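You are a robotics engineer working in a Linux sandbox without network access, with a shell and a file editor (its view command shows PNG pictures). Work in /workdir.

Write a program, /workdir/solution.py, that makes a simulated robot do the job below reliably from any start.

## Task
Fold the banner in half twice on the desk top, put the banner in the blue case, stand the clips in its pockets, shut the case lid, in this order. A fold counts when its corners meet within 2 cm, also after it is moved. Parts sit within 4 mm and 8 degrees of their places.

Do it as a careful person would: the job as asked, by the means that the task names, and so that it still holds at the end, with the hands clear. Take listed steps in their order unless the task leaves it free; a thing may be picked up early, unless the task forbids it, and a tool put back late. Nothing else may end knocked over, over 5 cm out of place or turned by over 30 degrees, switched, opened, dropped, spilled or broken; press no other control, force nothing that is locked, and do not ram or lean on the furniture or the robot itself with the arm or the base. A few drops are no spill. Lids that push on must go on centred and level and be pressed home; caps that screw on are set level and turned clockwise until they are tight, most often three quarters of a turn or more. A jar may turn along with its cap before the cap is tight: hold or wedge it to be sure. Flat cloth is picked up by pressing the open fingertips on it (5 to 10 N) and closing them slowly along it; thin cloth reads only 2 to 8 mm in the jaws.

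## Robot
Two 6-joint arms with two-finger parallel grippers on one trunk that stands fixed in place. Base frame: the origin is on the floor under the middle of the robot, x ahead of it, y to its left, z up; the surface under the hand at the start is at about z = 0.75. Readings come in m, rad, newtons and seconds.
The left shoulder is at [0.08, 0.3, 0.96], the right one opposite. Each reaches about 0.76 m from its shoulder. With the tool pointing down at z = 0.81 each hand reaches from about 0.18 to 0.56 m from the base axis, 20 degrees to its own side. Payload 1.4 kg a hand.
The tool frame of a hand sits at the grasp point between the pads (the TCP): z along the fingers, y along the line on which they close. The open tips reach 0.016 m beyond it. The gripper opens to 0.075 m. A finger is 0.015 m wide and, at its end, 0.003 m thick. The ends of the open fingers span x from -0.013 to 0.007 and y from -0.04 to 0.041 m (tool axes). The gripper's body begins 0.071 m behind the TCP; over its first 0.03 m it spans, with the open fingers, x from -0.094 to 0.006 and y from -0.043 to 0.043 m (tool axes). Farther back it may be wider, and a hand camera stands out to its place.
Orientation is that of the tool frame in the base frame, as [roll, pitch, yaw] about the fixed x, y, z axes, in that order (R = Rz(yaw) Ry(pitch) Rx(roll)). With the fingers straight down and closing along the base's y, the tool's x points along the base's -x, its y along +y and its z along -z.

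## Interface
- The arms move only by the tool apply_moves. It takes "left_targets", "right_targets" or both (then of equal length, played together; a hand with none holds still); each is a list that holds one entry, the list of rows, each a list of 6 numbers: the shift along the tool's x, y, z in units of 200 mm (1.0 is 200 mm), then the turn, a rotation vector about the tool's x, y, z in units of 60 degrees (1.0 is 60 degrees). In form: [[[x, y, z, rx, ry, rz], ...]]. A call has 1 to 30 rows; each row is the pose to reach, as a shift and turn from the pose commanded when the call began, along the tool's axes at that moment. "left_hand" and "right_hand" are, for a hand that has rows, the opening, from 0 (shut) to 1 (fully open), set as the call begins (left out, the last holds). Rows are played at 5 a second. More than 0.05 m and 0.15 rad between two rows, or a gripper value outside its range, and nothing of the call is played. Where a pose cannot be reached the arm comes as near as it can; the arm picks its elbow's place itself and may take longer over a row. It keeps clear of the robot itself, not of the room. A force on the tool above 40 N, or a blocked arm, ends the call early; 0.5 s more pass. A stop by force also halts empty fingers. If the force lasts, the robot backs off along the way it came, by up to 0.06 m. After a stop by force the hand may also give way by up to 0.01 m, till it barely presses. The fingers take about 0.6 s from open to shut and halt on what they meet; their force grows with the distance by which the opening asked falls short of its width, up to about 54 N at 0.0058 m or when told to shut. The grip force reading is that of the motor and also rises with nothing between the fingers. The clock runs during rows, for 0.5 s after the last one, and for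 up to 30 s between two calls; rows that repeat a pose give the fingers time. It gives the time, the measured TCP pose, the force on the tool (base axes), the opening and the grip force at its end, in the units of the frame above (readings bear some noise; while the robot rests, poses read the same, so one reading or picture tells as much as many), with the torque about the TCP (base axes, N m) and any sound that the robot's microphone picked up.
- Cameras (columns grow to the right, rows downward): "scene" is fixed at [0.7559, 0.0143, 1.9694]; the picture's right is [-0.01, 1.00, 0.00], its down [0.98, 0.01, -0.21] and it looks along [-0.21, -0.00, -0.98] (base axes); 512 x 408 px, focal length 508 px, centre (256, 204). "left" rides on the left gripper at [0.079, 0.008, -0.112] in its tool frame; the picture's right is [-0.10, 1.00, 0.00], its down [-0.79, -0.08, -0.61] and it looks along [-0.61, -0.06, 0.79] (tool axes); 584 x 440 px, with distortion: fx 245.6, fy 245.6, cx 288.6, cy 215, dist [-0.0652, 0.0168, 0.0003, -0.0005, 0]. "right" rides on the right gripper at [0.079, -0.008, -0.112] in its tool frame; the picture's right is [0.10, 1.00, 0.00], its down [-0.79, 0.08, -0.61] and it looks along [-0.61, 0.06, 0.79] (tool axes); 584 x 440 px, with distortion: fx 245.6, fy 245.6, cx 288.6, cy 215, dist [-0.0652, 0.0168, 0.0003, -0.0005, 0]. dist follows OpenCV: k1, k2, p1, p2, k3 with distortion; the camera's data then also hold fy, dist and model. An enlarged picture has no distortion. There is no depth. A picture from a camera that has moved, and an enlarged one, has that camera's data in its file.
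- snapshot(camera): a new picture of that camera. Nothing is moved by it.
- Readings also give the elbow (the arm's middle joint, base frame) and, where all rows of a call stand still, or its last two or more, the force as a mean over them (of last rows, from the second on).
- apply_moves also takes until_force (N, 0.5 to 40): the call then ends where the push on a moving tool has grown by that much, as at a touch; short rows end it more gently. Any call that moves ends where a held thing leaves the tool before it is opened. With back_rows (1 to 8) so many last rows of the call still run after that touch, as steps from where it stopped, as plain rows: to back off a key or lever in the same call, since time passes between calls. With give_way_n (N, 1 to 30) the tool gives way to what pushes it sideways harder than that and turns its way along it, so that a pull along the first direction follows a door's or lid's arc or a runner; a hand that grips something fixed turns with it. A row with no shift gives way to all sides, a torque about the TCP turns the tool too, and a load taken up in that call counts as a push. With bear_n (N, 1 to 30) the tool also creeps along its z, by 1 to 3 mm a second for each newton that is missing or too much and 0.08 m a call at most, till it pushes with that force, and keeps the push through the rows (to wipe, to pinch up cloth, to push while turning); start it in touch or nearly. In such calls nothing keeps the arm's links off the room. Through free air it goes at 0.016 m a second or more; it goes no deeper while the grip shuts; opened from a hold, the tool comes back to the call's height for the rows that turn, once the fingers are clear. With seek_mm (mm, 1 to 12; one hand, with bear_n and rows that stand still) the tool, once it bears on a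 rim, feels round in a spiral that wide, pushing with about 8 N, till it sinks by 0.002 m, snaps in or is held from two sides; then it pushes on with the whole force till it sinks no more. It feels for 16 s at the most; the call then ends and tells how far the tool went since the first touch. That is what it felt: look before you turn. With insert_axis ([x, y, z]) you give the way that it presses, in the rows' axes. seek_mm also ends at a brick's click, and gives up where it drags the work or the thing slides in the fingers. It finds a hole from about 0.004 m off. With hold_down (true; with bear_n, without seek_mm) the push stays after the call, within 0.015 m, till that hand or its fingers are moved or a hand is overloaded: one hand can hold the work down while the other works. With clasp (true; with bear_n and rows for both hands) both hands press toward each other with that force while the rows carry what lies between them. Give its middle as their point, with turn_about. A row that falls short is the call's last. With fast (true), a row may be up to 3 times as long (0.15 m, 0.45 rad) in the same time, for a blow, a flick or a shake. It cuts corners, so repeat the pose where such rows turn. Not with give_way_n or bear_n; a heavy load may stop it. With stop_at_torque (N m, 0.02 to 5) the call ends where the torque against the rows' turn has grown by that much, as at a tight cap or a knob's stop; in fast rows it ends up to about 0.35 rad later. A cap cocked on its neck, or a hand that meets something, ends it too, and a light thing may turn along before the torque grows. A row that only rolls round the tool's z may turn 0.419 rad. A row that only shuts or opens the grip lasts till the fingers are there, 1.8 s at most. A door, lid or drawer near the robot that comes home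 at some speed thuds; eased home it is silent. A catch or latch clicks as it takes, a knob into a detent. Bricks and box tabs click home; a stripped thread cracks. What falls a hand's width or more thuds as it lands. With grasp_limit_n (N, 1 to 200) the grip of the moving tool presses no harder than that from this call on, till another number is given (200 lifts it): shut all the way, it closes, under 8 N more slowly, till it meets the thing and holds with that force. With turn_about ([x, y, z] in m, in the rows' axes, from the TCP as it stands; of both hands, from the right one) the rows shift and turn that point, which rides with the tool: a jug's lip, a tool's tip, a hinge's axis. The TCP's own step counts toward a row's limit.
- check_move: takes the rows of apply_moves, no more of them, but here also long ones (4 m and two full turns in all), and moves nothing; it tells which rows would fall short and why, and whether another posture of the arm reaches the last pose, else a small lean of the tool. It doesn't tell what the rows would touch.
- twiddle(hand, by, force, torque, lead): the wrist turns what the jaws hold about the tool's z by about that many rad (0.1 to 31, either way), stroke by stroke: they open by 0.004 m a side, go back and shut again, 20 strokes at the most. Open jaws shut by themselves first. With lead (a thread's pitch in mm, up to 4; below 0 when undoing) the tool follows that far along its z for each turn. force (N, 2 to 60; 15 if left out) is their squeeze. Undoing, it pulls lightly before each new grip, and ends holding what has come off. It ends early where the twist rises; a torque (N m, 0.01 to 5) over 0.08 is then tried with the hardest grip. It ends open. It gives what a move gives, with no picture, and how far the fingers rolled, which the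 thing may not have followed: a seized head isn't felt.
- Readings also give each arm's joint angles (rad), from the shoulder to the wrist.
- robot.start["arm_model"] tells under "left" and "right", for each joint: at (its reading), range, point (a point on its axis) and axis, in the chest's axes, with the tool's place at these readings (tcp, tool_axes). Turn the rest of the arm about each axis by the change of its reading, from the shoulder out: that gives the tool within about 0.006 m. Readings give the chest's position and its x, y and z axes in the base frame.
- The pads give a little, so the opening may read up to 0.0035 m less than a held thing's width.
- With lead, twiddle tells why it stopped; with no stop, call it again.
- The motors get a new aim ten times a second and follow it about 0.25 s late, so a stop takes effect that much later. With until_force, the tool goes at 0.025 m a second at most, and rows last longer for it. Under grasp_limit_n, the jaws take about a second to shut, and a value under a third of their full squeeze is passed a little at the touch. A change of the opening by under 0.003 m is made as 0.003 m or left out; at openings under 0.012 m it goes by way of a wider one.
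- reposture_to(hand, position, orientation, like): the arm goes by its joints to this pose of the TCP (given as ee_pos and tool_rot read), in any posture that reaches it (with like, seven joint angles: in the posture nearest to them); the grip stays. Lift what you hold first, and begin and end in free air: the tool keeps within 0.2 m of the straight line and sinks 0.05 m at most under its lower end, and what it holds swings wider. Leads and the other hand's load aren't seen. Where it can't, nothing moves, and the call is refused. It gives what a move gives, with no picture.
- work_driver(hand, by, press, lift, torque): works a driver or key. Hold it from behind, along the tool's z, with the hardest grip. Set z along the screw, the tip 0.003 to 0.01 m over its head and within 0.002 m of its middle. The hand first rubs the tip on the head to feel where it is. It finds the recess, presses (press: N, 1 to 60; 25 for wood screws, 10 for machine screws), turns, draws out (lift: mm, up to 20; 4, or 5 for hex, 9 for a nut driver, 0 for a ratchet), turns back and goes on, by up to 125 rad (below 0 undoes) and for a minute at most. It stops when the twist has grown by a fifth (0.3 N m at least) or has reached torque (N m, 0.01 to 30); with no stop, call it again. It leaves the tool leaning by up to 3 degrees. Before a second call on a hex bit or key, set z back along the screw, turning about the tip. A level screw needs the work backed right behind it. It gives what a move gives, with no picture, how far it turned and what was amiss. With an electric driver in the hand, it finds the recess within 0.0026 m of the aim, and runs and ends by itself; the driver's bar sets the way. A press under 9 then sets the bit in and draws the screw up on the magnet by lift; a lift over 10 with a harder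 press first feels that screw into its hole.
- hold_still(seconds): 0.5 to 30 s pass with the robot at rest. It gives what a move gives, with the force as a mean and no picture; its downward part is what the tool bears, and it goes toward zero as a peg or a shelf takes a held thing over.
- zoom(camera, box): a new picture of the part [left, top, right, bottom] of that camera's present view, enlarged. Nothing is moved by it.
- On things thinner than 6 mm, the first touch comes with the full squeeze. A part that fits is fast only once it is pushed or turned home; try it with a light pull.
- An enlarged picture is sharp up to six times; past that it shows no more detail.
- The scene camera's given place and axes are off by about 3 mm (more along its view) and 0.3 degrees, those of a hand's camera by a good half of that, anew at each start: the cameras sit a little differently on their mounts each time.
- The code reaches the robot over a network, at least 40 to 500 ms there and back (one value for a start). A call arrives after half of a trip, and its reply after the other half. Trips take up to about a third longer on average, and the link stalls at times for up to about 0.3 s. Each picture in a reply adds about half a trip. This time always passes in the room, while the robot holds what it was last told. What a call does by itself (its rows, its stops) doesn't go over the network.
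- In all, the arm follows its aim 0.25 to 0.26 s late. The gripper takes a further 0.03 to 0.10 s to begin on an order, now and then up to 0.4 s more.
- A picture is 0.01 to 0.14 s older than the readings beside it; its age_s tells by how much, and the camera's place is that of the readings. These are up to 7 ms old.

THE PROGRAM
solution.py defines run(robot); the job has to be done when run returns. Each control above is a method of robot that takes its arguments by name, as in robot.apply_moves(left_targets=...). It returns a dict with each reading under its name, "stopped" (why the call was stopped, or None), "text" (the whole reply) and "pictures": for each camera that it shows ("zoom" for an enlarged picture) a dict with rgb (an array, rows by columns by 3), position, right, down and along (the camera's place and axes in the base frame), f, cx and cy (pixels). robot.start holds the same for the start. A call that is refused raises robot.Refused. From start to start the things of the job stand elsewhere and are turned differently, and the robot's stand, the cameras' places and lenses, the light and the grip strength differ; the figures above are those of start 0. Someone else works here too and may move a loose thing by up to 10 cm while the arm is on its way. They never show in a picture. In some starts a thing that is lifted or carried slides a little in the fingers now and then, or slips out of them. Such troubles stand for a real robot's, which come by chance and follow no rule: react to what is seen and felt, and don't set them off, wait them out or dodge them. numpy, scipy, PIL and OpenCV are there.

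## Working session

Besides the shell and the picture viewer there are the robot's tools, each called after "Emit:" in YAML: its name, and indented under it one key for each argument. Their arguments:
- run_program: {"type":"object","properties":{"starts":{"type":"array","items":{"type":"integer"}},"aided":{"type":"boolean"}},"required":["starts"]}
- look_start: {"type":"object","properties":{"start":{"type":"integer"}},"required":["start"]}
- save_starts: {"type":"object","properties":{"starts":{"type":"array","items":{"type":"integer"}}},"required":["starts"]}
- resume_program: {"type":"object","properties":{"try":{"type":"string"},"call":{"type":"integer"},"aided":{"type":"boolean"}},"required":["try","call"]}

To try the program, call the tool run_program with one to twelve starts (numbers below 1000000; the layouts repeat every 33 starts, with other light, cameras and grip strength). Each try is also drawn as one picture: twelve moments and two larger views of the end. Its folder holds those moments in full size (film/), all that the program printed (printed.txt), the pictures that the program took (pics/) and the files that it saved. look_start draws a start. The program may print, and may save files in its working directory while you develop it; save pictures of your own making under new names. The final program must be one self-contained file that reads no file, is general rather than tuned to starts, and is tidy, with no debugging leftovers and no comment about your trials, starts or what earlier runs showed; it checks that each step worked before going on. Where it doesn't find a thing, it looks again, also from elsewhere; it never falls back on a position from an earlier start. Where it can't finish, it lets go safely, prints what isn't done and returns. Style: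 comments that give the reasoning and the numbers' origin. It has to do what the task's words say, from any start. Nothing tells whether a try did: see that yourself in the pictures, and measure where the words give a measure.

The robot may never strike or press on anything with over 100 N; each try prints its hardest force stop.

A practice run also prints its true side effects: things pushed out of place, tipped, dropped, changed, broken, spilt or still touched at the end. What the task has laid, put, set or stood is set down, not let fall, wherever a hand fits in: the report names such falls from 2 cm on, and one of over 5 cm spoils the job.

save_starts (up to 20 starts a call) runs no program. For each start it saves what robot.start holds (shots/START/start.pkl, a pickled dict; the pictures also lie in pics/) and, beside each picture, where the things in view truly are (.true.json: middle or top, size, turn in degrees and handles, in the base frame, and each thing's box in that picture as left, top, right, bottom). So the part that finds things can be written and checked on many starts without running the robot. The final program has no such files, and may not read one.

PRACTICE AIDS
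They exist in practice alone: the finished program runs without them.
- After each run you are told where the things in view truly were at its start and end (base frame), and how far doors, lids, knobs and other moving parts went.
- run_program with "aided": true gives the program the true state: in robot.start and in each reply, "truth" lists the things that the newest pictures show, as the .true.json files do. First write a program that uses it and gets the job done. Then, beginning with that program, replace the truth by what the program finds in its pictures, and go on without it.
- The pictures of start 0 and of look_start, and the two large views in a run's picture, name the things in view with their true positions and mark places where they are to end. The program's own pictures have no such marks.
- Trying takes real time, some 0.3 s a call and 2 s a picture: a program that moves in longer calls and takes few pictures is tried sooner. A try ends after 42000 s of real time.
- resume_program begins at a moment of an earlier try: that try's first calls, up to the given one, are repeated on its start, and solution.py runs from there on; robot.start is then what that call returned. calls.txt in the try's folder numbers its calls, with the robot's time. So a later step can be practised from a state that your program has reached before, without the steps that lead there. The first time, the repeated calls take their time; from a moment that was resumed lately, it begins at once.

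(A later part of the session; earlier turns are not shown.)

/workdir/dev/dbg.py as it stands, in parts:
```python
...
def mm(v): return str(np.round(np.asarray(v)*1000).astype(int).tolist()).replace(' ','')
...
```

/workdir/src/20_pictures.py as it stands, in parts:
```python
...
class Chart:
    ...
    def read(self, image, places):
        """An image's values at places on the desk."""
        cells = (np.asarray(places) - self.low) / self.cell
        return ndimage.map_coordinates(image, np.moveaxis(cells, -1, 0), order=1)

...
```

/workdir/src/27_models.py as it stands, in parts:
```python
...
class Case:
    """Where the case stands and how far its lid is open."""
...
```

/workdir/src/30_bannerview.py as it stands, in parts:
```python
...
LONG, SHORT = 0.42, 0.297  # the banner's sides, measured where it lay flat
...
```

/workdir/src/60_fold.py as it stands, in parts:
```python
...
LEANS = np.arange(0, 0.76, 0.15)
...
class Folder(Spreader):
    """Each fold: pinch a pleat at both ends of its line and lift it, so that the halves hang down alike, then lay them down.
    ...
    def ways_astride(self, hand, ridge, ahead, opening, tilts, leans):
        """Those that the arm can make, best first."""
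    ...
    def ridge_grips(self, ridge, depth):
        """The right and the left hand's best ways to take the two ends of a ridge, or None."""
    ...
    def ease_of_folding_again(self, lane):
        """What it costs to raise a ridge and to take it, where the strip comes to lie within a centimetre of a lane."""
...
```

```bash
cd /workdir && rm -rf rig/MUJOCO_LOG.TXT && grep -hE "plan \[[0-9]+,-?[0-9]+\] \[\(" runs/04[678]_*/log.txt | cut -c1-120 | sed -E 's/\|[0-9]+\]/]/' ; cat src/10_motion.py | sed -n '/^class Arms/,$p'
```

```text
class Arms:
    """Moves the hands to true poses in the base frame, making up for the joints' zero errors and friction."""

    def __init__(self, robot):
        self.robot = robot
        self.state = robot.start
        self.zero_error = {hand: np.zeros(6) for hand in HANDS}
        self.shift = {hand: np.zeros(3) for hand in HANDS}
        self.sent, self.aim, self.lead = {}, {}, {}
        self.clicks, self.adrift = 0, set()
        for hand in HANDS:
            self.take_reading_as_aim(hand)

    def reading(self, hand):
        axes = Rotation.from_euler("xyz", self.state[hand + "_tool_rot"]).as_matrix()
        return np.array(self.state[hand + "_ee_pos"]), axes

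    def joints(self, hand):
        return joints_for(hand, *self.reading(hand))[0] + self.zero_error[hand]

    def joints_at(self, hand, pose):
        return joints_for(hand, pose[0] - self.shift[hand], pose[1])[0]

    def pose(self, hand, joints=None):
        point, axes = pose_for(hand, self.joints(hand) if joints is None else joints)
        return point + self.shift[hand], axes

    def gap(self, hand):
        return self.state[hand + "_finger_gap"]

    def set_zero_error(self, hand, zero_error):
        aim = self.joints_at(hand, self.aim[hand]) + zero_error - self.zero_error[hand]
        self.zero_error[hand] = zero_error
        self.shift[hand] = HOME[hand][0] - pose_for(hand, joints_for(hand, *HOME[hand])[0] + zero_error)[0]
        self.aim[hand] = self.pose(hand, aim)

    def take_reading_as_aim(self, hand):
        self.sent[hand], self.aim[hand], self.lead[hand] = self.reading(hand), self.pose(hand), np.zeros(6)

    def regain(self, hand):
        """Rows count from the commanded pose, which is only roughly known after a stop: this sets it anew, in free air."""
        if hand in self.adrift:
            point, axes = self.sent[hand]
            with suppress(self.robot.Refused):
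                self.state = self.robot.reposture_to(hand=hand, position=point.tolist(), like=list(self.state[hand + "_joint angles"]),
                                                     orientation=Rotation.from_matrix(axes).as_euler("xyz").tolist())
                self.adrift.remove(hand)

    def _commands(self, hand, poses):
        """The poses to ask for: each joint's command leads by its drag in the direction in which it moves."""
        commands, before = [], self.joints_at(hand, self.aim[hand])
        for pose in poses:
            joints, lead = self.joints_at(hand, pose), self.lead[hand]
            self.lead[hand] = np.clip(lead + 3 * (joints - before), np.minimum(lead, -JOINT_DRAG), np.maximum(lead, JOINT_DRAG))
            commands.append(pose_for(hand, np.clip(joints + self.lead[hand] - self.zero_error[hand], JOINT_LOW, JOINT_HIGH)))
            before = joints
        return commands

    def _play(self, rows, gaps=None, **options):
        """One call of apply_moves. Returns why it ended early, if it did."""
        commands = {hand: self._commands(hand, poses) for hand, poses in rows.items()}
        for hand, poses in commands.items():
            origin, axes = self.sent[hand]
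            options[hand + "_targets"] = [[
                (axes.T @ (p - origin) / 0.2).tolist() + (axes.T @ turn_between(axes, r) / (np.pi / 3)).tolist()
                for p, r in poses]]
            if max(map(stride, [self.sent[hand]] + poses, poses)) > 0.049:
                options["fast"] = True
        for hand, gap in (gaps or {}).items():
            options[hand + "_hand"] = float(np.clip(gap / FULL_GAP, 0, 1))
        try:
            self.state = self.robot.apply_moves(**options)
        except self.robot.Refused as refusal:
            log('REFUSED', refusal)
            return f"refused: {refusal}"
        self.clicks += "click" in self.state["text"]
        stopped = self.state["stopped"]
        short = re.search(r"out of reach.*?row (\d+)", self.state["text"])
        if short and not stopped:
            stopped = f"fell short in row {short[1]}"
        for hand in HANDS if stopped else ():
            # A stop also makes an idle hand's present place its command.
            self.take_reading_as_aim(hand)
            self.adrift.add(hand)
        for hand in () if stopped else rows:
            self.sent[hand], self.aim[hand] = commands[hand][-1], rows[hand][-1]
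        return stopped

    def follow(self, paths, speed=0.2, gaps=None, wait=0, **options):
        """Move the hands in step through their waypoints; speed is in m/s, or a list with one for each leg."""
        legs = len(next(iter(paths.values())))
        rows = {hand: [] for hand in paths}
        for leg, pace in enumerate(np.broadcast_to(speed, legs)):
            ends = {hand: (path[leg - 1] if leg else self.aim[hand], path[leg]) for hand, path in paths.items()}
            count = max(1, int(np.ceil(max(stride(*pair) for pair in ends.values()) / (ROW_TIME * pace))))
            shares = np.arange(1, count + 1) / count
            if leg == legs - 1 and pace > 0.15:
                shares = np.insert(shares, -1, 1 - 0.25 / count)  # a gentle stop, as the wrist trails
            for hand, pair in ends.items():
                rows[hand] += [within_reach(hand, blend(*pair, share)) for share in shares]
        return self.play(rows, gaps, wait, **options)

    def play(self, rows, gaps=None, wait=0, despite=FALSE_ALARMS, **options):
        """Any number of rows; a hand that has fewer waits for the other. A stop for a reason in despite is passed over once."""
        count = max(map(len, rows.values())) + wait
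        steps = {hand: [self.aim[hand]] for hand in rows}
        for index in range(count):
            ends = {hand: (steps[hand][-1], poses[min(index, len(poses) - 1)]) for hand, poses in rows.items()}
            parts = 1 + int(max(stride(*pair) for pair in ends.values()) / LONGEST_ROW)
            for hand, pair in ends.items():
                steps[hand] += [blend(*pair, part / parts) for part in range(1, parts + 1)]
        for first in range(1, len(next(iter(steps.values()))), 30):
            stopped = self._play({hand: poses[first:first + 30] for hand, poses in steps.items()}, gaps, **options)
            row = re.search(r"in row (\d+)", stopped or "")
            if row and any(reason in stopped for reason in despite):
                rest = {hand: poses[min(first + int(row[1]), len(poses)) - 1:] for hand, poses in steps.items()}
                return self.play(rest, gaps, despite=(), **options)
            if stopped:
                return stopped
        return None

    def go(self, hand, *waypoints, gap=None, **options):
        return self.follow({hand: list(waypoints)}, gaps=None if gap is None else {hand: gap}, **options)

    def grip(self, gaps, **options):
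        return self.play({hand: [self.aim[hand]] for hand in gaps}, gaps, **options)

    def settle(self, hands, tolerance=0.001, tries=4):
        """Nudge the joints' commands till the hands, which must be free of contact, rest at their aims."""
        for _ in range(tries):
            off = [hand for hand in hands if stride(self.pose(hand), self.aim[hand]) > tolerance]
            if not off:
                return
            for hand in off:
                miss = self.joints_at(hand, self.aim[hand]) - self.joints(hand)
                way = np.sign(miss)
                # A joint sticks till its command is a whole drag ahead; what it already has of that counts.
                lead = way * np.maximum(way * (self.lead[hand] + miss), 0.8 * JOINT_DRAG)
                self.lead[hand] = np.where(np.abs(miss) > 0.001, lead, self.lead[hand])
            self.play({hand: [self.aim[hand]] for hand in off})
```

```bash
cd /workdir && cat src/48_crew.py src/90_run.py dev/e26.py; cat dev/lib.py | head -40; ls dev
```

```text
# ---------------------------------------------------------------------------------------------
# Getting about
# ---------------------------------------------------------------------------------------------

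TRAVEL_HEIGHT = 0.14  # of the TCP, clear of the case's walls, the clips and the crumpled banner


def raised(pose, by):
    return pose[0] + UP * by, pose[1]


class Crew:
    """Arms and eyes together: what every step of the job builds on."""

    def __init__(self, arms, eyes):
        self.arms, self.eyes = arms, eyes

    @property
    def case(self):
        return self.eyes.case

    @property
    def edge(self):
        """The desk's near edge, which the case stands a little way behind."""
        return self.eyes.first_case.place[0] - 0.175

    def route(self, hand, goal, height, pace):
        """Rows to a goal: up, round and down, drawn back toward the robot as far as the open lid requires."""
        start = self.arms.aim[hand]

        def aloft(pose, back):
            point = np.append(pose[0][:2], max(pose[0][2], DESK_Z + height))
            if back == 0:
                return within_reach(hand, (point, pose[1]), ELBOW_BENT)
            out = point[:2] - ARM_ROOT[hand]
            point[:2] -= unit(out) * np.clip(norm(out) - 0.28, 0, back)
            return upright(hand, point, yaw_of(pose[1]))

        def leg(a, b, speed, between=blend):
            count = int(np.ceil(stride(a, b) / (ROW_TIME * min(speed, pace)) - 0.01))
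            return [within_reach(hand, between(a, b, step / count)) for step in range(1, count + 1)]

        best, most = None, -np.inf
        enough = min(0.035, *(self.case.clearance(hand, pose, walls=False) - 0.003 for pose in (start, goal)))
        for back in (0, 0.06, 0.12, 0.2, 0.3):
            corners = [start, aloft(start, 0), aloft(start, back), aloft(goal, back), aloft(goal, 0), goal]
            # The arm trails its rows and so cuts corners, which matters most on the way up and down.
            rows = leg(*corners[0:2], 0.22) + leg(*corners[1:3], 0.3)
            rows += leg(*corners[2:4], 0.42, lambda a, b, share: swung(hand, a, b, share))
            rows += leg(*corners[3:5], 0.3) + leg(*corners[4:6], 0.18) + [within_reach(hand, goal)]
            room = min(self.case.clearance(hand, pose, walls=False) for pose in rows)
            if room > most:
                best, most = rows, room
            if room >= enough:
                break
        if most < 0.015: log('TIGHT ROUTE', hand, round(most, 3), round(enough, 3))
        return best

    def travel(self, goals, gaps=None, height=TRAVEL_HEIGHT, wait=0, pace=0.5):
        rows = {hand: self.route(hand, goal, height, pace) for hand, goal in goals.items()}
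        return self.arms.play(self.in_turn(rows) if len(rows) == 2 else rows, gaps, wait)

    def in_turn(self, rows):
        """Both hands' rows, with one hand setting off later if the arms would otherwise meet on the way."""
        def room(rows):
            count = max(map(len, rows.values()))
            return min(between_arms({hand: poses[min(k, len(poses) - 1)] for hand, poses in rows.items()}) for k in range(count))

        orders = [{**rows, hand: [self.arms.aim[hand]] * delay + rows[hand]} for delay in (0, 3, 6, 12, 24) for hand in HANDS]
        return max(orders, key=lambda order: round(min(room(order), ARM_ROOM + 0.01), 2))

    def park(self, hands=HANDS):
        """Draw the hands back; should that be stopped, they go one by one."""
        for group in [hands] + [[hand] for hand in 2 * tuple(hands)]:
            away = {hand: PARKED[hand] for hand in group if stride(self.arms.aim[hand], PARKED[hand]) > 0.01}
            if away:
                self.travel(away)
        for hand in hands:
            if stride(self.arms.aim[hand], PARKED[hand]) > 0.01:
                raise Trouble(f"the {hand} arm is blocked")
            self.arms.regain(hand)

    def other_views(self):
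        """Pictures of the desk from the hands, for what the scene camera doesn't show. They start and end parked."""
        for hand, ys in (("left", (0.55, 0.25)), ("right", (-0.4, -0.1))):
            for y in ys:
                self.arms.go(hand, looking_pose(hand, at([0.25, y], 0.28), at([0.48, y], 0)), speed=0.3, wait=1)
                camera = self.eyes.from_hand(hand)
                self.arms.go(hand, PARKED[hand], speed=0.3)
                yield camera

    def locate_case(self):
        """Find the case: where it was, else anywhere, else with the hands' cameras."""
        eyes = self.eyes
        if self.case and eyes.check_case(self.case):
            return
        if not (eyes.find_case(eyes.scene()) or any(map(eyes.find_case, self.other_views()))):
            raise Trouble("the open case is not to be seen")
# ---------------------------------------------------------------------------------------------
# The job
# ---------------------------------------------------------------------------------------------


def get_ready(crew):
    """Clear the scene camera's view, find the case, and learn from it how far off arms and cameras are."""
    arms = crew.arms
    arms.follow({hand: [raised(arms.aim[hand], 0.04), PARKED[hand]] for hand in HANDS}, 0.4)
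    crew.locate_case()
    calibrate(crew.eyes)


def run(robot):
    arms = Arms(robot)
    eyes = Eyes(robot, arms)
    cloth, clips, lid = Stower(arms, eyes), ClipHands(arms, eyes), LidHand(arms, eyes)
    steps = [("find the case", lambda: get_ready(cloth)),
             ("fold the banner twice and put it in the case", lambda: cloth.pack(clips.clear_lane)),
             ("stand the clips in the pockets", clips.stand_clips),
             ("shut the lid", lid.shut_lid)]
    for number, (_, step) in enumerate(steps):
        try:
            step()
        except (Trouble, robot.Refused) as trouble:
            print(f"Stopped, as {trouble}. Not done: " + "; ".join(name for name, _ in steps[number:]) + ".")
            with suppress(Trouble, robot.Refused):
                if eyes.case:
                    cloth.let_go()
            return
    print("The banner is folded and in the case, the clips stand in the pockets, and the lid is shut.")
def main(robot):
    CAP[0]=1100
    _job(robot)
import glob,json,pickle,os,sys
exec(''.join(open(f).read() for f in sorted(glob.glob('/workdir/src/*.py')))+open('/workdir/dev/dbg.py').read())
np.set_printoptions(precision=4,suppress=True,linewidth=200)
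def log(*x): print(*x)
def load(png):
    d=json.load(open(png[:-4]+'.json')); d['rgb']=cv2.imread(png)[...,::-1].copy(); c=Camera(d); c.hidden=np.zeros(c.rgb.shape[:2],bool); return c
am.py
b.sh
base0.py
c1.py
c2.py
c3.py
c4.py
c5.py
c6.py
cm.py
cm2.py
cm3.py
colstat.py
dbg.py
e1.py
e10.py
e11.py
e12.py
e13.py
e14.py
e15.py
e16.py
e17.py
e18.py
e19.py
e2.py
e20.py
e21.py
e22.py
e23.py
e24.py
e25.tpl
e26.py
e27.tpl
e28.py
e29.py
e3.py
e4.py
e5.py
e6.py
e7.py
e8.py
e9.py
evar.py
f1.py
feas1.py
feas2.py
gath.py
heaps.py
hp.py
k1.py
k10.py
k11.py
k12.py
k13.py
k2.py
k3.py
k4.py
k5.py
k6.py
k7.py
k8.py
k9.py
kfit.py
last.sh
lib.py
mock.py
p.sh
pics.sh
plans.py
poseerr.py
pp.py
ps.py
q1.py
q2.py
r.sh
sheet.py
shots.py
t1.py
t10.py
t11.py
t12.py
t2.py
t3.py
t4.py
t5.py
t6.py
t7.py
t8.py
t9.py
tv.py
v.sh
views.py
views.sh
```

```bash
cd /workdir && grep -hE "\] plan \[" runs/04[678]_*/log.txt | cut -c1-130 | sed -E 's/\|[0-9]+\]/]/' | head -30; cat dev/mock.py | cut -c1-220
```

```text
"""kinematic mock: python3 dev/mock.py START  (runs solution.py)"""
import sys,os,pickle,json,time
os.environ["OMP_NUM_THREADS"]=os.environ["OPENBLAS_NUM_THREADS"]="1"
os.makedirs('/tmp/mock',exist_ok=True)
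exec(open('/workdir/solution.py').read())
np.set_printoptions(precision=3,suppress=True,linewidth=200)
class Mock:
    class Refused(Exception): pass
    def __init__(s,n,clipsonly=False):
        s.start=pickle.load(open(f'/workdir/shots/{n}/start.pkl','rb'))
        T=json.load(open(f'/workdir/shots/{n}/pics/000_scene.true.json'))['things']; s.start['truth']=T
        l=[x for x in T if x['name']=='case lid'][0]; s.case=Case(l['pivot'][0]-.131,l['pivot'][1],0)
        s.clips=[[np.array([*x['centre'][:2],.75]),yawed(np.radians(x['yaw']))] for x in T if 'clip' in x['name']]
        s.cmd={h:(np.array(s.start[h+'_ee_pos']),Rotation.from_euler('xyz',s.start[h+'_tool_rot']).as_matrix()) for h in HANDS}
        s.q={h:joints_for(h,*s.cmd[h])[0] for h in HANDS}; s.gap={h:.075 for h in HANDS}; s.held={}; s.t=0
        s.cam={}
        for h in HANDS:
            p=s.start['pictures'][h]; o,R=s.cmd[h]; s.cam[h]=(R.T@(np.array(p['position'])-o),[R.T@np.array(p[k]) for k in('right','down','along')])
        s.o=s.case.place+[-.175,0]; s.stage=0; s.minclear=1
        s.polys=[[(.12,.47),(.18,.48),(.25,.53),(.33,.5),(.33,.38),(.2,.4),(.17,.45)],[(.12,.24),(.17,.3),(.15,.5),(.07,.5),(.06,.32)],
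                 [(.26,.2),(.26,.68),(.03,.53),(.08,.44),(.03,.36)],[(.04,.19),(.3,.22),(.3,.56),(.04,.59)],[(.04,.19),(.34,.19),(.34,.59),(.04,.59)],[(.04,.19),(.19,.19),(.19,.59),(.04,.59)],[(.04,.19),(.19,.19),(.19,.3
    def lp(s,P): return np.array([s.lane.point(*p) for p in P])
    def stripes(s):
        return []
    def poly(s):
        if s.stage==0: return np.array(s.polys[0])+s.o
        if s.stage==1: return pose_for(s.holder,s.q[s.holder])[0][:2]+SIDE[s.holder]*np.array([(0,-.36),(.06,-.26),(.04,-.12),(-.04,-.12),(-.06,-.26)])
        if s.stage==2: return s.lp([(.24,-.25),(.24,.25),(0,.085),(.06,0),(0,-.085)])
        if s.stage==3: return s.lp([(0,-.209),(.255,-.209),(.255,.209),(0,.209)])
        if s.stage==4: w=[.21,.2,.192,.192][min(s.gath,3)]; return s.lp([(0,-w),(.147,-w),(.147,w),(0,w)])
        if s.stage==5: return s.lp([(0,-.074),(.205,-.074),(.205,.074),(0,.074)])
        return np.array([(.131,-.1),(.281,-.1),(.281,.1),(.131,.1)])+s.o
    def state(s):
        r=dict(time=round(s.t,1),stopped=None,text='',pictures={})
        for h in HANDS:
            p,R=pose_for(h,s.q[h]); r.update({h+'_ee_pos':p.tolist(),h+'_tool_rot':Rotation.from_matrix(R).as_euler('xyz').tolist(),h+'_finger_gap':s.gap[h],h+'_force':[0,0,0],h+'_joint angles':[0]*7,h+'_elbow':arm_spher
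        return r
    def reposture_to(s,hand,position,orientation,like=None):
        s.cmd[hand]=(np.array(position),Rotation.from_euler('xyz',orientation).as_matrix()); s.q[hand]=joints_for(hand,*s.cmd[hand])[0]; s.t+=1; return s.state()
    def hold_still(s,seconds): s.t+=seconds; return s.state()
    def apply_moves(s,**k):
        n=0; track={}
        for h in HANDS:
            p,R=pose_for(h,s.q[h])
            if h+'_hand' in k and k[h+'_hand']*.075>0.001 and h not in s.held: s.gap[h]=k[h+'_hand']*.075
            if h+'_hand' in k:
                assert h+'_targets' in k
                g=k[h+'_hand']*.075
                if g==0 and s.gap[h]>0.001 and h not in s.held:
                    near=[c for c in s.clips if norm(c[0]+[0,0,.025]-p)<.03]
                    if near: c=near[0]; s.held[h]=(c,R.T@(c[0]-p),R.T@c[1]); s.gap[h]=.024
                    elif p[2]<.79: s.held[h]='cloth'; s.gap[h]=.003; s.gath+=s.stage==4; s.stage+= s.stage in(0,5)
                    elif norm(p-s.case.on_lid(.27))<.02: s.held[h]='lid'; s.gap[h]=.06
                    else: s.gap[h]=0
                elif g>0:
                    s.held.pop(h,None)
                    s.gap[h]=g
            if h+'_targets' in k:
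                rows=np.array(k[h+'_targets'][0]); assert 1<=len(rows)<=30 and n in(0,len(rows)); n=len(rows); o,A=s.cmd[h]; last=(o,A)
                for r in rows:
                    pose=(o+A@r[:3]*.2,A@turn(r[3:]*np.pi/3))
                    if stride(last,pose)>(.15 if k.get('fast') else .05): raise s.Refused('row too long')
                    last=pose; q=joints_for(h,*pose)[0]; s.q[h]=np.clip(s.q[h],q-JOINT_DRAG/.8,q+JOINT_DRAG/.8); now=pose_for(h,s.q[h])
                    if s.held.get(h)=='lid': v=s.case.local(now[0])-HINGE; s.case.lid=np.arctan2(v[2],-v[0]); s.case.lid*=s.case.lid>.15
                    c=s.case.clearance(h,now,False)
                    if c<0.01 and s.held.get(h)!='lid' and s.case.lid>1: log('MOCK near lid',h,round(c,3),now[0].round(3))
                    low=arm_spheres(h,now); z=(low[0][:,2]-low[1])[[5,6,7,8,9,14,15]].min()
                    if z<.75: log('MOCK low',h,round(z,3))
                    bb=np.linalg.norm(np.maximum(np.abs(low[0]-[0,0,.45])-[.163,.44,.4],0),axis=1)-low[1]
                    if bb.min()<0.005: log('MOCK beam',h,round(bb.min(),3),bb.argmin())
                    track.setdefault(h,[]).append(now)
                s.cmd[h]=last
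                if isinstance(s.held.get(h),tuple): c,dp,dR=s.held[h]; p,R=pose_for(h,s.q[h]); c[0],c[1]=p+R@dp,R@dR; c[0][2]=max(c[0][2],.754 if norm(p[:2]-s.case.place)<.16 else .75)
        D=[between_arms({h:track[h][i] if h in track else pose_for(h,s.q[h]) for h in HANDS}) for i in range(n)]
        if min(D)<0.005: log('MOCK arms near',round(min(D),3),np.argmin(D),n)
        s.t+=.2*n+.7; return s.state()
    def render(s,pic,shape):
        pic=dict(pic,rgb=np.zeros(shape+(3,),np.uint8)); c=Camera(pic)
        px=np.stack(np.meshgrid(np.arange(shape[1]),np.arange(shape[0])),-1).reshape(-1,2); rays=c.rays(px)
        rgb=np.tile([150.,135,110],(len(px),1)); depth=np.full(len(px),np.inf)
        cs=s.case.solid()
        if s.stage>=6: k=np.flatnonzero((cs.paints==1)&(abs(cs.halves[:,1]-POCKET_HALF[1])<1e-4)); cs.middles[k,2]-=.0075
        parts=[(cs,[(150,150,160),(50,95,190)])]+[(CLIP.placed(*k),[0,(210,110,45)]) for k in s.clips]
        parts.append((Solid.of([([-.28,-.025,-.002],[-.258,.025,.002],1)],.01).placed(s.case.point(HINGE),turn([0,s.case.lid,0])),[0,(210,110,45)]))
        for so,col in parts:
            P=c.pixels(so.edges()[0]); m=((px>P.min(0)-9)&(px<P.max(0)+9)).all(1); i=np.flatnonzero(m)
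            if len(i)==0: continue
            pa,d=so.trace(c.position,rays[i]); hit=d<depth[i]
            for v in (0,1): rgb[i[hit&(pa==v)]]=col[v]
            depth[i[hit]]=d[hit]
        m=np.zeros(shape,np.uint8); P=s.poly(); P=np.vstack([np.linspace(a,b,9) for a,b in zip(P,np.roll(P,-1,0))]); cv2.fillPoly(m,[(c.pixels([at(p,.003) for p in P])*8).round().astype(np.int32)],1,shift=3)
        rgb[(m.ravel()>0)&((depth==np.inf)|(s.stage>=6))]=(85,50,140)
        for P in s.stripes():
            m=np.zeros(shape,np.uint8); P=s.lp(P); P=np.vstack([np.linspace(a,b,9) for a,b in zip(P,np.roll(P,-1,0))]); cv2.fillPoly(m,[(c.pixels([at(p,.003) for p in P])*8).round().astype(np.int32)],1,shift=3)
            rgb[(m.ravel()>0)&(depth==np.inf)]=(170,160,190)
        pic['rgb']=cv2.GaussianBlur(rgb.reshape(shape+(3,)),(0,0),.7).astype(np.uint8); return pic
    def reply(s,k,pic):
        s.t+=.2; P=s.poly()
        return dict(time=round(s.t,1),pictures={k:pic},stopped=None,text='',truth=[dict(name='banner',own_corners=[at(p,0.004).round(3).tolist() for p in (P[[0,0,3,3]] if s.stage==4 else P[[0]*4] if s.stage>=5 else P[[0,
    def snapshot(s,camera):
        pic=dict(s.start['pictures'][camera])
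        if camera!='scene':
            p,R=pose_for(camera,s.q[camera]); o,ax=s.cam[camera]; pic.update(position=p+R@o,right=R@ax[0],down=R@ax[1],along=R@ax[2])
        return s.reply(camera,s.render(pic,pic['rgb'].shape[:2]))
    def zoom(s,camera,box):
        p=dict(s.start['pictures']['scene']); k=min(512/(box[2]-box[0]),408/(box[3]-box[1]))
        p['f']*=k; p['cx']=(p['cx']-box[0])*k; p['cy']=(p['cy']-box[1])*k
        if 'fy' in p: p['fy']*=k
        return s.reply('zoom',s.render(p,(int(k*(box[3]-box[1])),int(k*(box[2]-box[0])))))
_sp=ClothHands.span; ClothHands.span=lambda s:min(_sp(s),(0.39 if M.tails<2 else 0.475) if M.stage<2 else 0.38)
_ly=Spreader.lay; _tt=Spreader.take_tail; _bl=Folder.best_lane; _rl=Folder.release
def ly(s,grasp,k):
    r=_ly(s,grasp,k)
    if r: M.lane=r; M.stage=min(M.stage+1,3); log('MOCK stage',M.stage,'lane',mm(M.lane.origin-M.o),round(M.lane.slant,2))
    return r
def tt(s,h): M.holder=h; M.tails+=1; return _tt(s,h)
def bl(s,*k): r=_bl(s,*k); M.next=r[0] or M.next; return r
def rl(s,ways,opening=0.06):
    _rl(s,ways,opening)
    if opening==0.04 and M.folding and (len(ways)==2 or M.stage==4 and 'right' in M.held): M.lane=M.next; M.stage+=1
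Spreader.lay=ly; Spreader.take_tail=tt; Folder.best_lane=bl; Folder.release=rl; _fo=Folder.fold_once; Folder.fold_once=lambda s,k:setattr(M,'folding',1) or _fo(s,k); Mock.gath=Mock.tails=Mock.passes=Mock.folding=0; Mock.
_fl=Folder.flatten; _tk=Folder.take_ridge; Mock.fails=int(os.environ.get('FAILS',0))
def fl(s): M.gath=0; return _fl(s)
def tk(s,k):
    r=_tk(s,k); M.fails-=1; return r and M.fails<0
Folder.flatten=fl; Folder.take_ridge=tk
n=int(sys.argv[1]); os.makedirs(f'/tmp/mock/{n}',exist_ok=True); os.chdir(f'/tmp/mock/{n}'); os.system('rm -f log.txt view*')
M=Mock(n); M.lane=Lane(M.o+[.04,.44],0.0); M.stage=int(sys.argv[2]) if len(sys.argv)>2 else 0
cv2.setNumThreads(1)
if os.environ.get('CLOTH'): M.clips=[]; ClipHands.stand_clips=ClipHands.clear_lane=LidHand.shut_lid=lambda s:None
run(M); sys.stdout.write(open('log.txt').read() if os.path.exists('log.txt') else '')
```

```bash
cd /workdir && grep -h "plan" runs/04[678]_*/log.txt | grep -v "(\[('" | cut -c1-130 | sed -E 's/\|[0-9]+\]/]/' | head -30; cat > dev/lean.py <<'EOF'
exec(open('/workdir/dev/lib.py').read())
class E: pass
for cy,cx in [(-.515,.435),(-.465,.485),(-.315,.435),(-.265,.385),(-.265,.435),(-.265,.485),(-.215,.435),(-.215,.485),(-.165,.385),(-.165,.435),(-.115,.435)]:
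    e=E(); e.case=e.first_case=Case(cx,cy,0); f=Folder(None,e)
    lanes=f.lanes((LONG,LONG),SHORT/2,[0.0],(0.035,0.06,0.09,0.12))
    best=sorted(lanes,key=lambda l:l.cost+f.ease_of_folding_again(l))[:2]
    out=[]
    for l in best:
        g=f.ridge_grips(l,SHORT/2); up=f.ways_astride('right',l,.018,.05,LEANS,[0])
        out.append((mm(l.origin),[(round(float(k.tilt),2),round(float(k.lean),2)) for k in g],[round(float(k.tilt),2) for k in up]))
    print(cy,cx,out)
EOF
python3 dev/lean.py
```

```text
[492.7] plan 0 [371,137] [(-0.15, -0.6), (np.float64(0.75), 0.0)] ('[407,260]', np.float64(-1.5)) 1.3
[302.4] plan 0 [362,106] [(-0.15, -0.45), (np.float64(0.6), 0.0)] ('[399,265]', np.float64(-1.35)) 1.7
[610.4] plan 0 [361,108] [(-0.15, -0.45), (np.float64(0.6), 0.0)] ('[399,265]', np.float64(-1.35)) 1.7
[454.6] plan 0 [362,243] [(-0.15, -0.15), (np.float64(0.75), 0.3)] ('[394,314]', np.float64(-1.35)) 1.5
[330.6] plan 0.3 [369,-35] [(0, -0.75), (np.float64(0.75), 0.0)] ('[367,157]', np.float64(-1.2)) 1.7
[794.3] plan 0.45 [371,-35] [(0, -0.75), (np.float64(0.75), 0.0)] ('[367,157]', np.float64(-1.2)) 1.7
[488.0] plan 0 [373,172] [(0, -0.75), (np.float64(0.75), 0.0)] ('[407,237]', np.float64(-1.5)) 1.4
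[495.1] plan 0.15 [365,17] [(-0.15, -0.6), (np.float64(0.6), 0.0)] ('[424,208]', np.float64(-1.35)) 2.2
[675.2] plan 0 [384,172] [(0, -0.75), (np.float64(0.75), 0.0)] ('[406,227]', np.float64(-1.5)) 1.4
[282.1] plan 0 [376,136] [(0, -0.75), (np.float64(0.75), 0.0)] ('[435,262]', np.float64(-1.5)) 1.3
[784.1] plan 0 [378,141] [(0, -0.75), (np.float64(0.75), 0.0)] ('[435,261]', np.float64(-1.5)) 1.3
[883.4] plan 0 [369,156] [(0, -0.75), (np.float64(0.75), 0.0)] ('[404,251]', np.float64(-1.5)) 1.3
[426.4] plan 0 [365,160] [(-0.15, -0.6), (np.float64(0.75), 0.0)] ('[404,283]', np.float64(-1.5)) 1.2
[864.1] plan 0 [365,159] [(0, -0.75), (np.float64(0.75), 0.0)] ('[404,253]', np.float64(-1.5)) 1.3
[715.5] plan 0 [373,250] [(0, -0.45), (np.float64(0.75), 0.3)] ('[407,319]', np.float64(-1.35)) 1.6
[265.5] plan 0.3 [366,-31] [(0, -0.75), (np.float64(0.75), 0.0)] ('[367,160]', np.float64(-1.2)) 1.8
[760.1] plan 0.3 [366,-35] [(0, -0.75), (np.float64(0.75), 0.0)] ('[367,160]', np.float64(-1.2)) 1.8
[650.6] plan 0 [370,168] [(0, -0.75), (np.float64(0.75), 0.0)] ('[433,259]', np.float64(-1.5)) 1.4
[1075.2] plan 0 [373,162] [(-0.15, -0.6), (np.float64(0.75), 0.0)] ('[401,265]', np.float64(-1.35)) 1.4
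[831.1] plan 0 [336,200] [(-0.15, -0.6), (np.float64(0.45), 0.15)] ('[334,298]', np.float64(-1.05)) 1.9
[640.2] plan 0 [367,161] [(0, -0.75), (np.float64(0.75), 0.0)] ('[404,252]', np.float64(-1.5)) 1.3
[322.4] plan 0.3 [370,19] [(0, -0.75), (np.float64(0.75), 0.0)] ('[427,232]', np.float64(-1.5)) 1.6
[728.3] plan 0.3 [369,18] [(0, -0.75), (np.float64(0.75), 0.0)] ('[404,185]', np.float64(-0.75)) 2.8
-0.515 0.435 [('[350,-32]', [(0.75, 0.0), (0.0, 0.75)], [0.0, 0.15, 0.3, 0.45, 0.6, 0.75]), ('[350,-62]', [(0.75, 0.0), (0.0, 0.75)], [0.0, 0.15, 0.3, 0.45, 0.6, 0.75])]
-0.465 0.485 [('[345,18]', [(0.6, 0.0), (-0.15, 0.6)], [0.0, 0.15, 0.3, 0.45, 0.6, 0.75]), ('[370,18]', [(0.75, 0.0), (0.0, 0.75)], [0.0, 0.15, 0.3, 0.45, 0.6, 0.75])]
-0.315 0.435 [('[350,108]', [(0.75, 0.0), (-0.15, 0.45)], [0.15, 0.3, 0.45, 0.6, 0.75]), ('[350,168]', [(0.75, 0.0), (0.0, 0.75)], [0.6, 0.75])]
-0.265 0.385 [('[350,158]', [(0.75, 0.0), (0.0, 0.75)], [0.45, 0.6, 0.75]), ('[350,128]', [(0.75, 0.0), (-0.15, 0.6)], [0.3, 0.45, 0.6, 0.75])]
-0.265 0.435 [('[350,158]', [(0.75, 0.0), (0.0, 0.75)], [0.45, 0.6, 0.75]), ('[350,128]', [(0.75, 0.0), (-0.15, 0.6)], [0.3, 0.45, 0.6, 0.75])]
-0.265 0.485 [('[345,158]', [(0.75, 0.0), (-0.15, 0.45)], [0.45, 0.6, 0.75]), ('[345,128]', [(0.75, 0.0), (-0.15, 0.45)], [0.3, 0.45, 0.6, 0.75])]
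-0.215 0.435 [('[350,178]', [(0.75, 0.0), (0.0, 0.75)], [0.6, 0.75]), ('[350,208]', [(0.75, 0.15), (0.0, 0.6)], [])]
-0.215 0.485 [('[345,178]', [(0.75, 0.0), (-0.15, 0.45)], [0.6, 0.75]), ('[345,208]', [(0.75, 0.15), (-0.15, 0.3)], [])]
-0.165 0.385 [('[350,198]', [(0.75, 0.0), (0.0, 0.75)], [0.75]), ('[320,198]', [(0.45, 0.15), (-0.15, 0.6)], [])]
-0.165 0.435 [('[350,198]', [(0.75, 0.0), (0.0, 0.75)], [0.75]), ('[320,198]', [(0.45, 0.15), (-0.15, 0.6)], [])]
-0.115 0.435 [('[320,248]', [(0.45, 0.3), (-0.15, 0.45)], []), ('[350,248]', [(0.75, 0.3), (0.0, 0.45)], [])]
```

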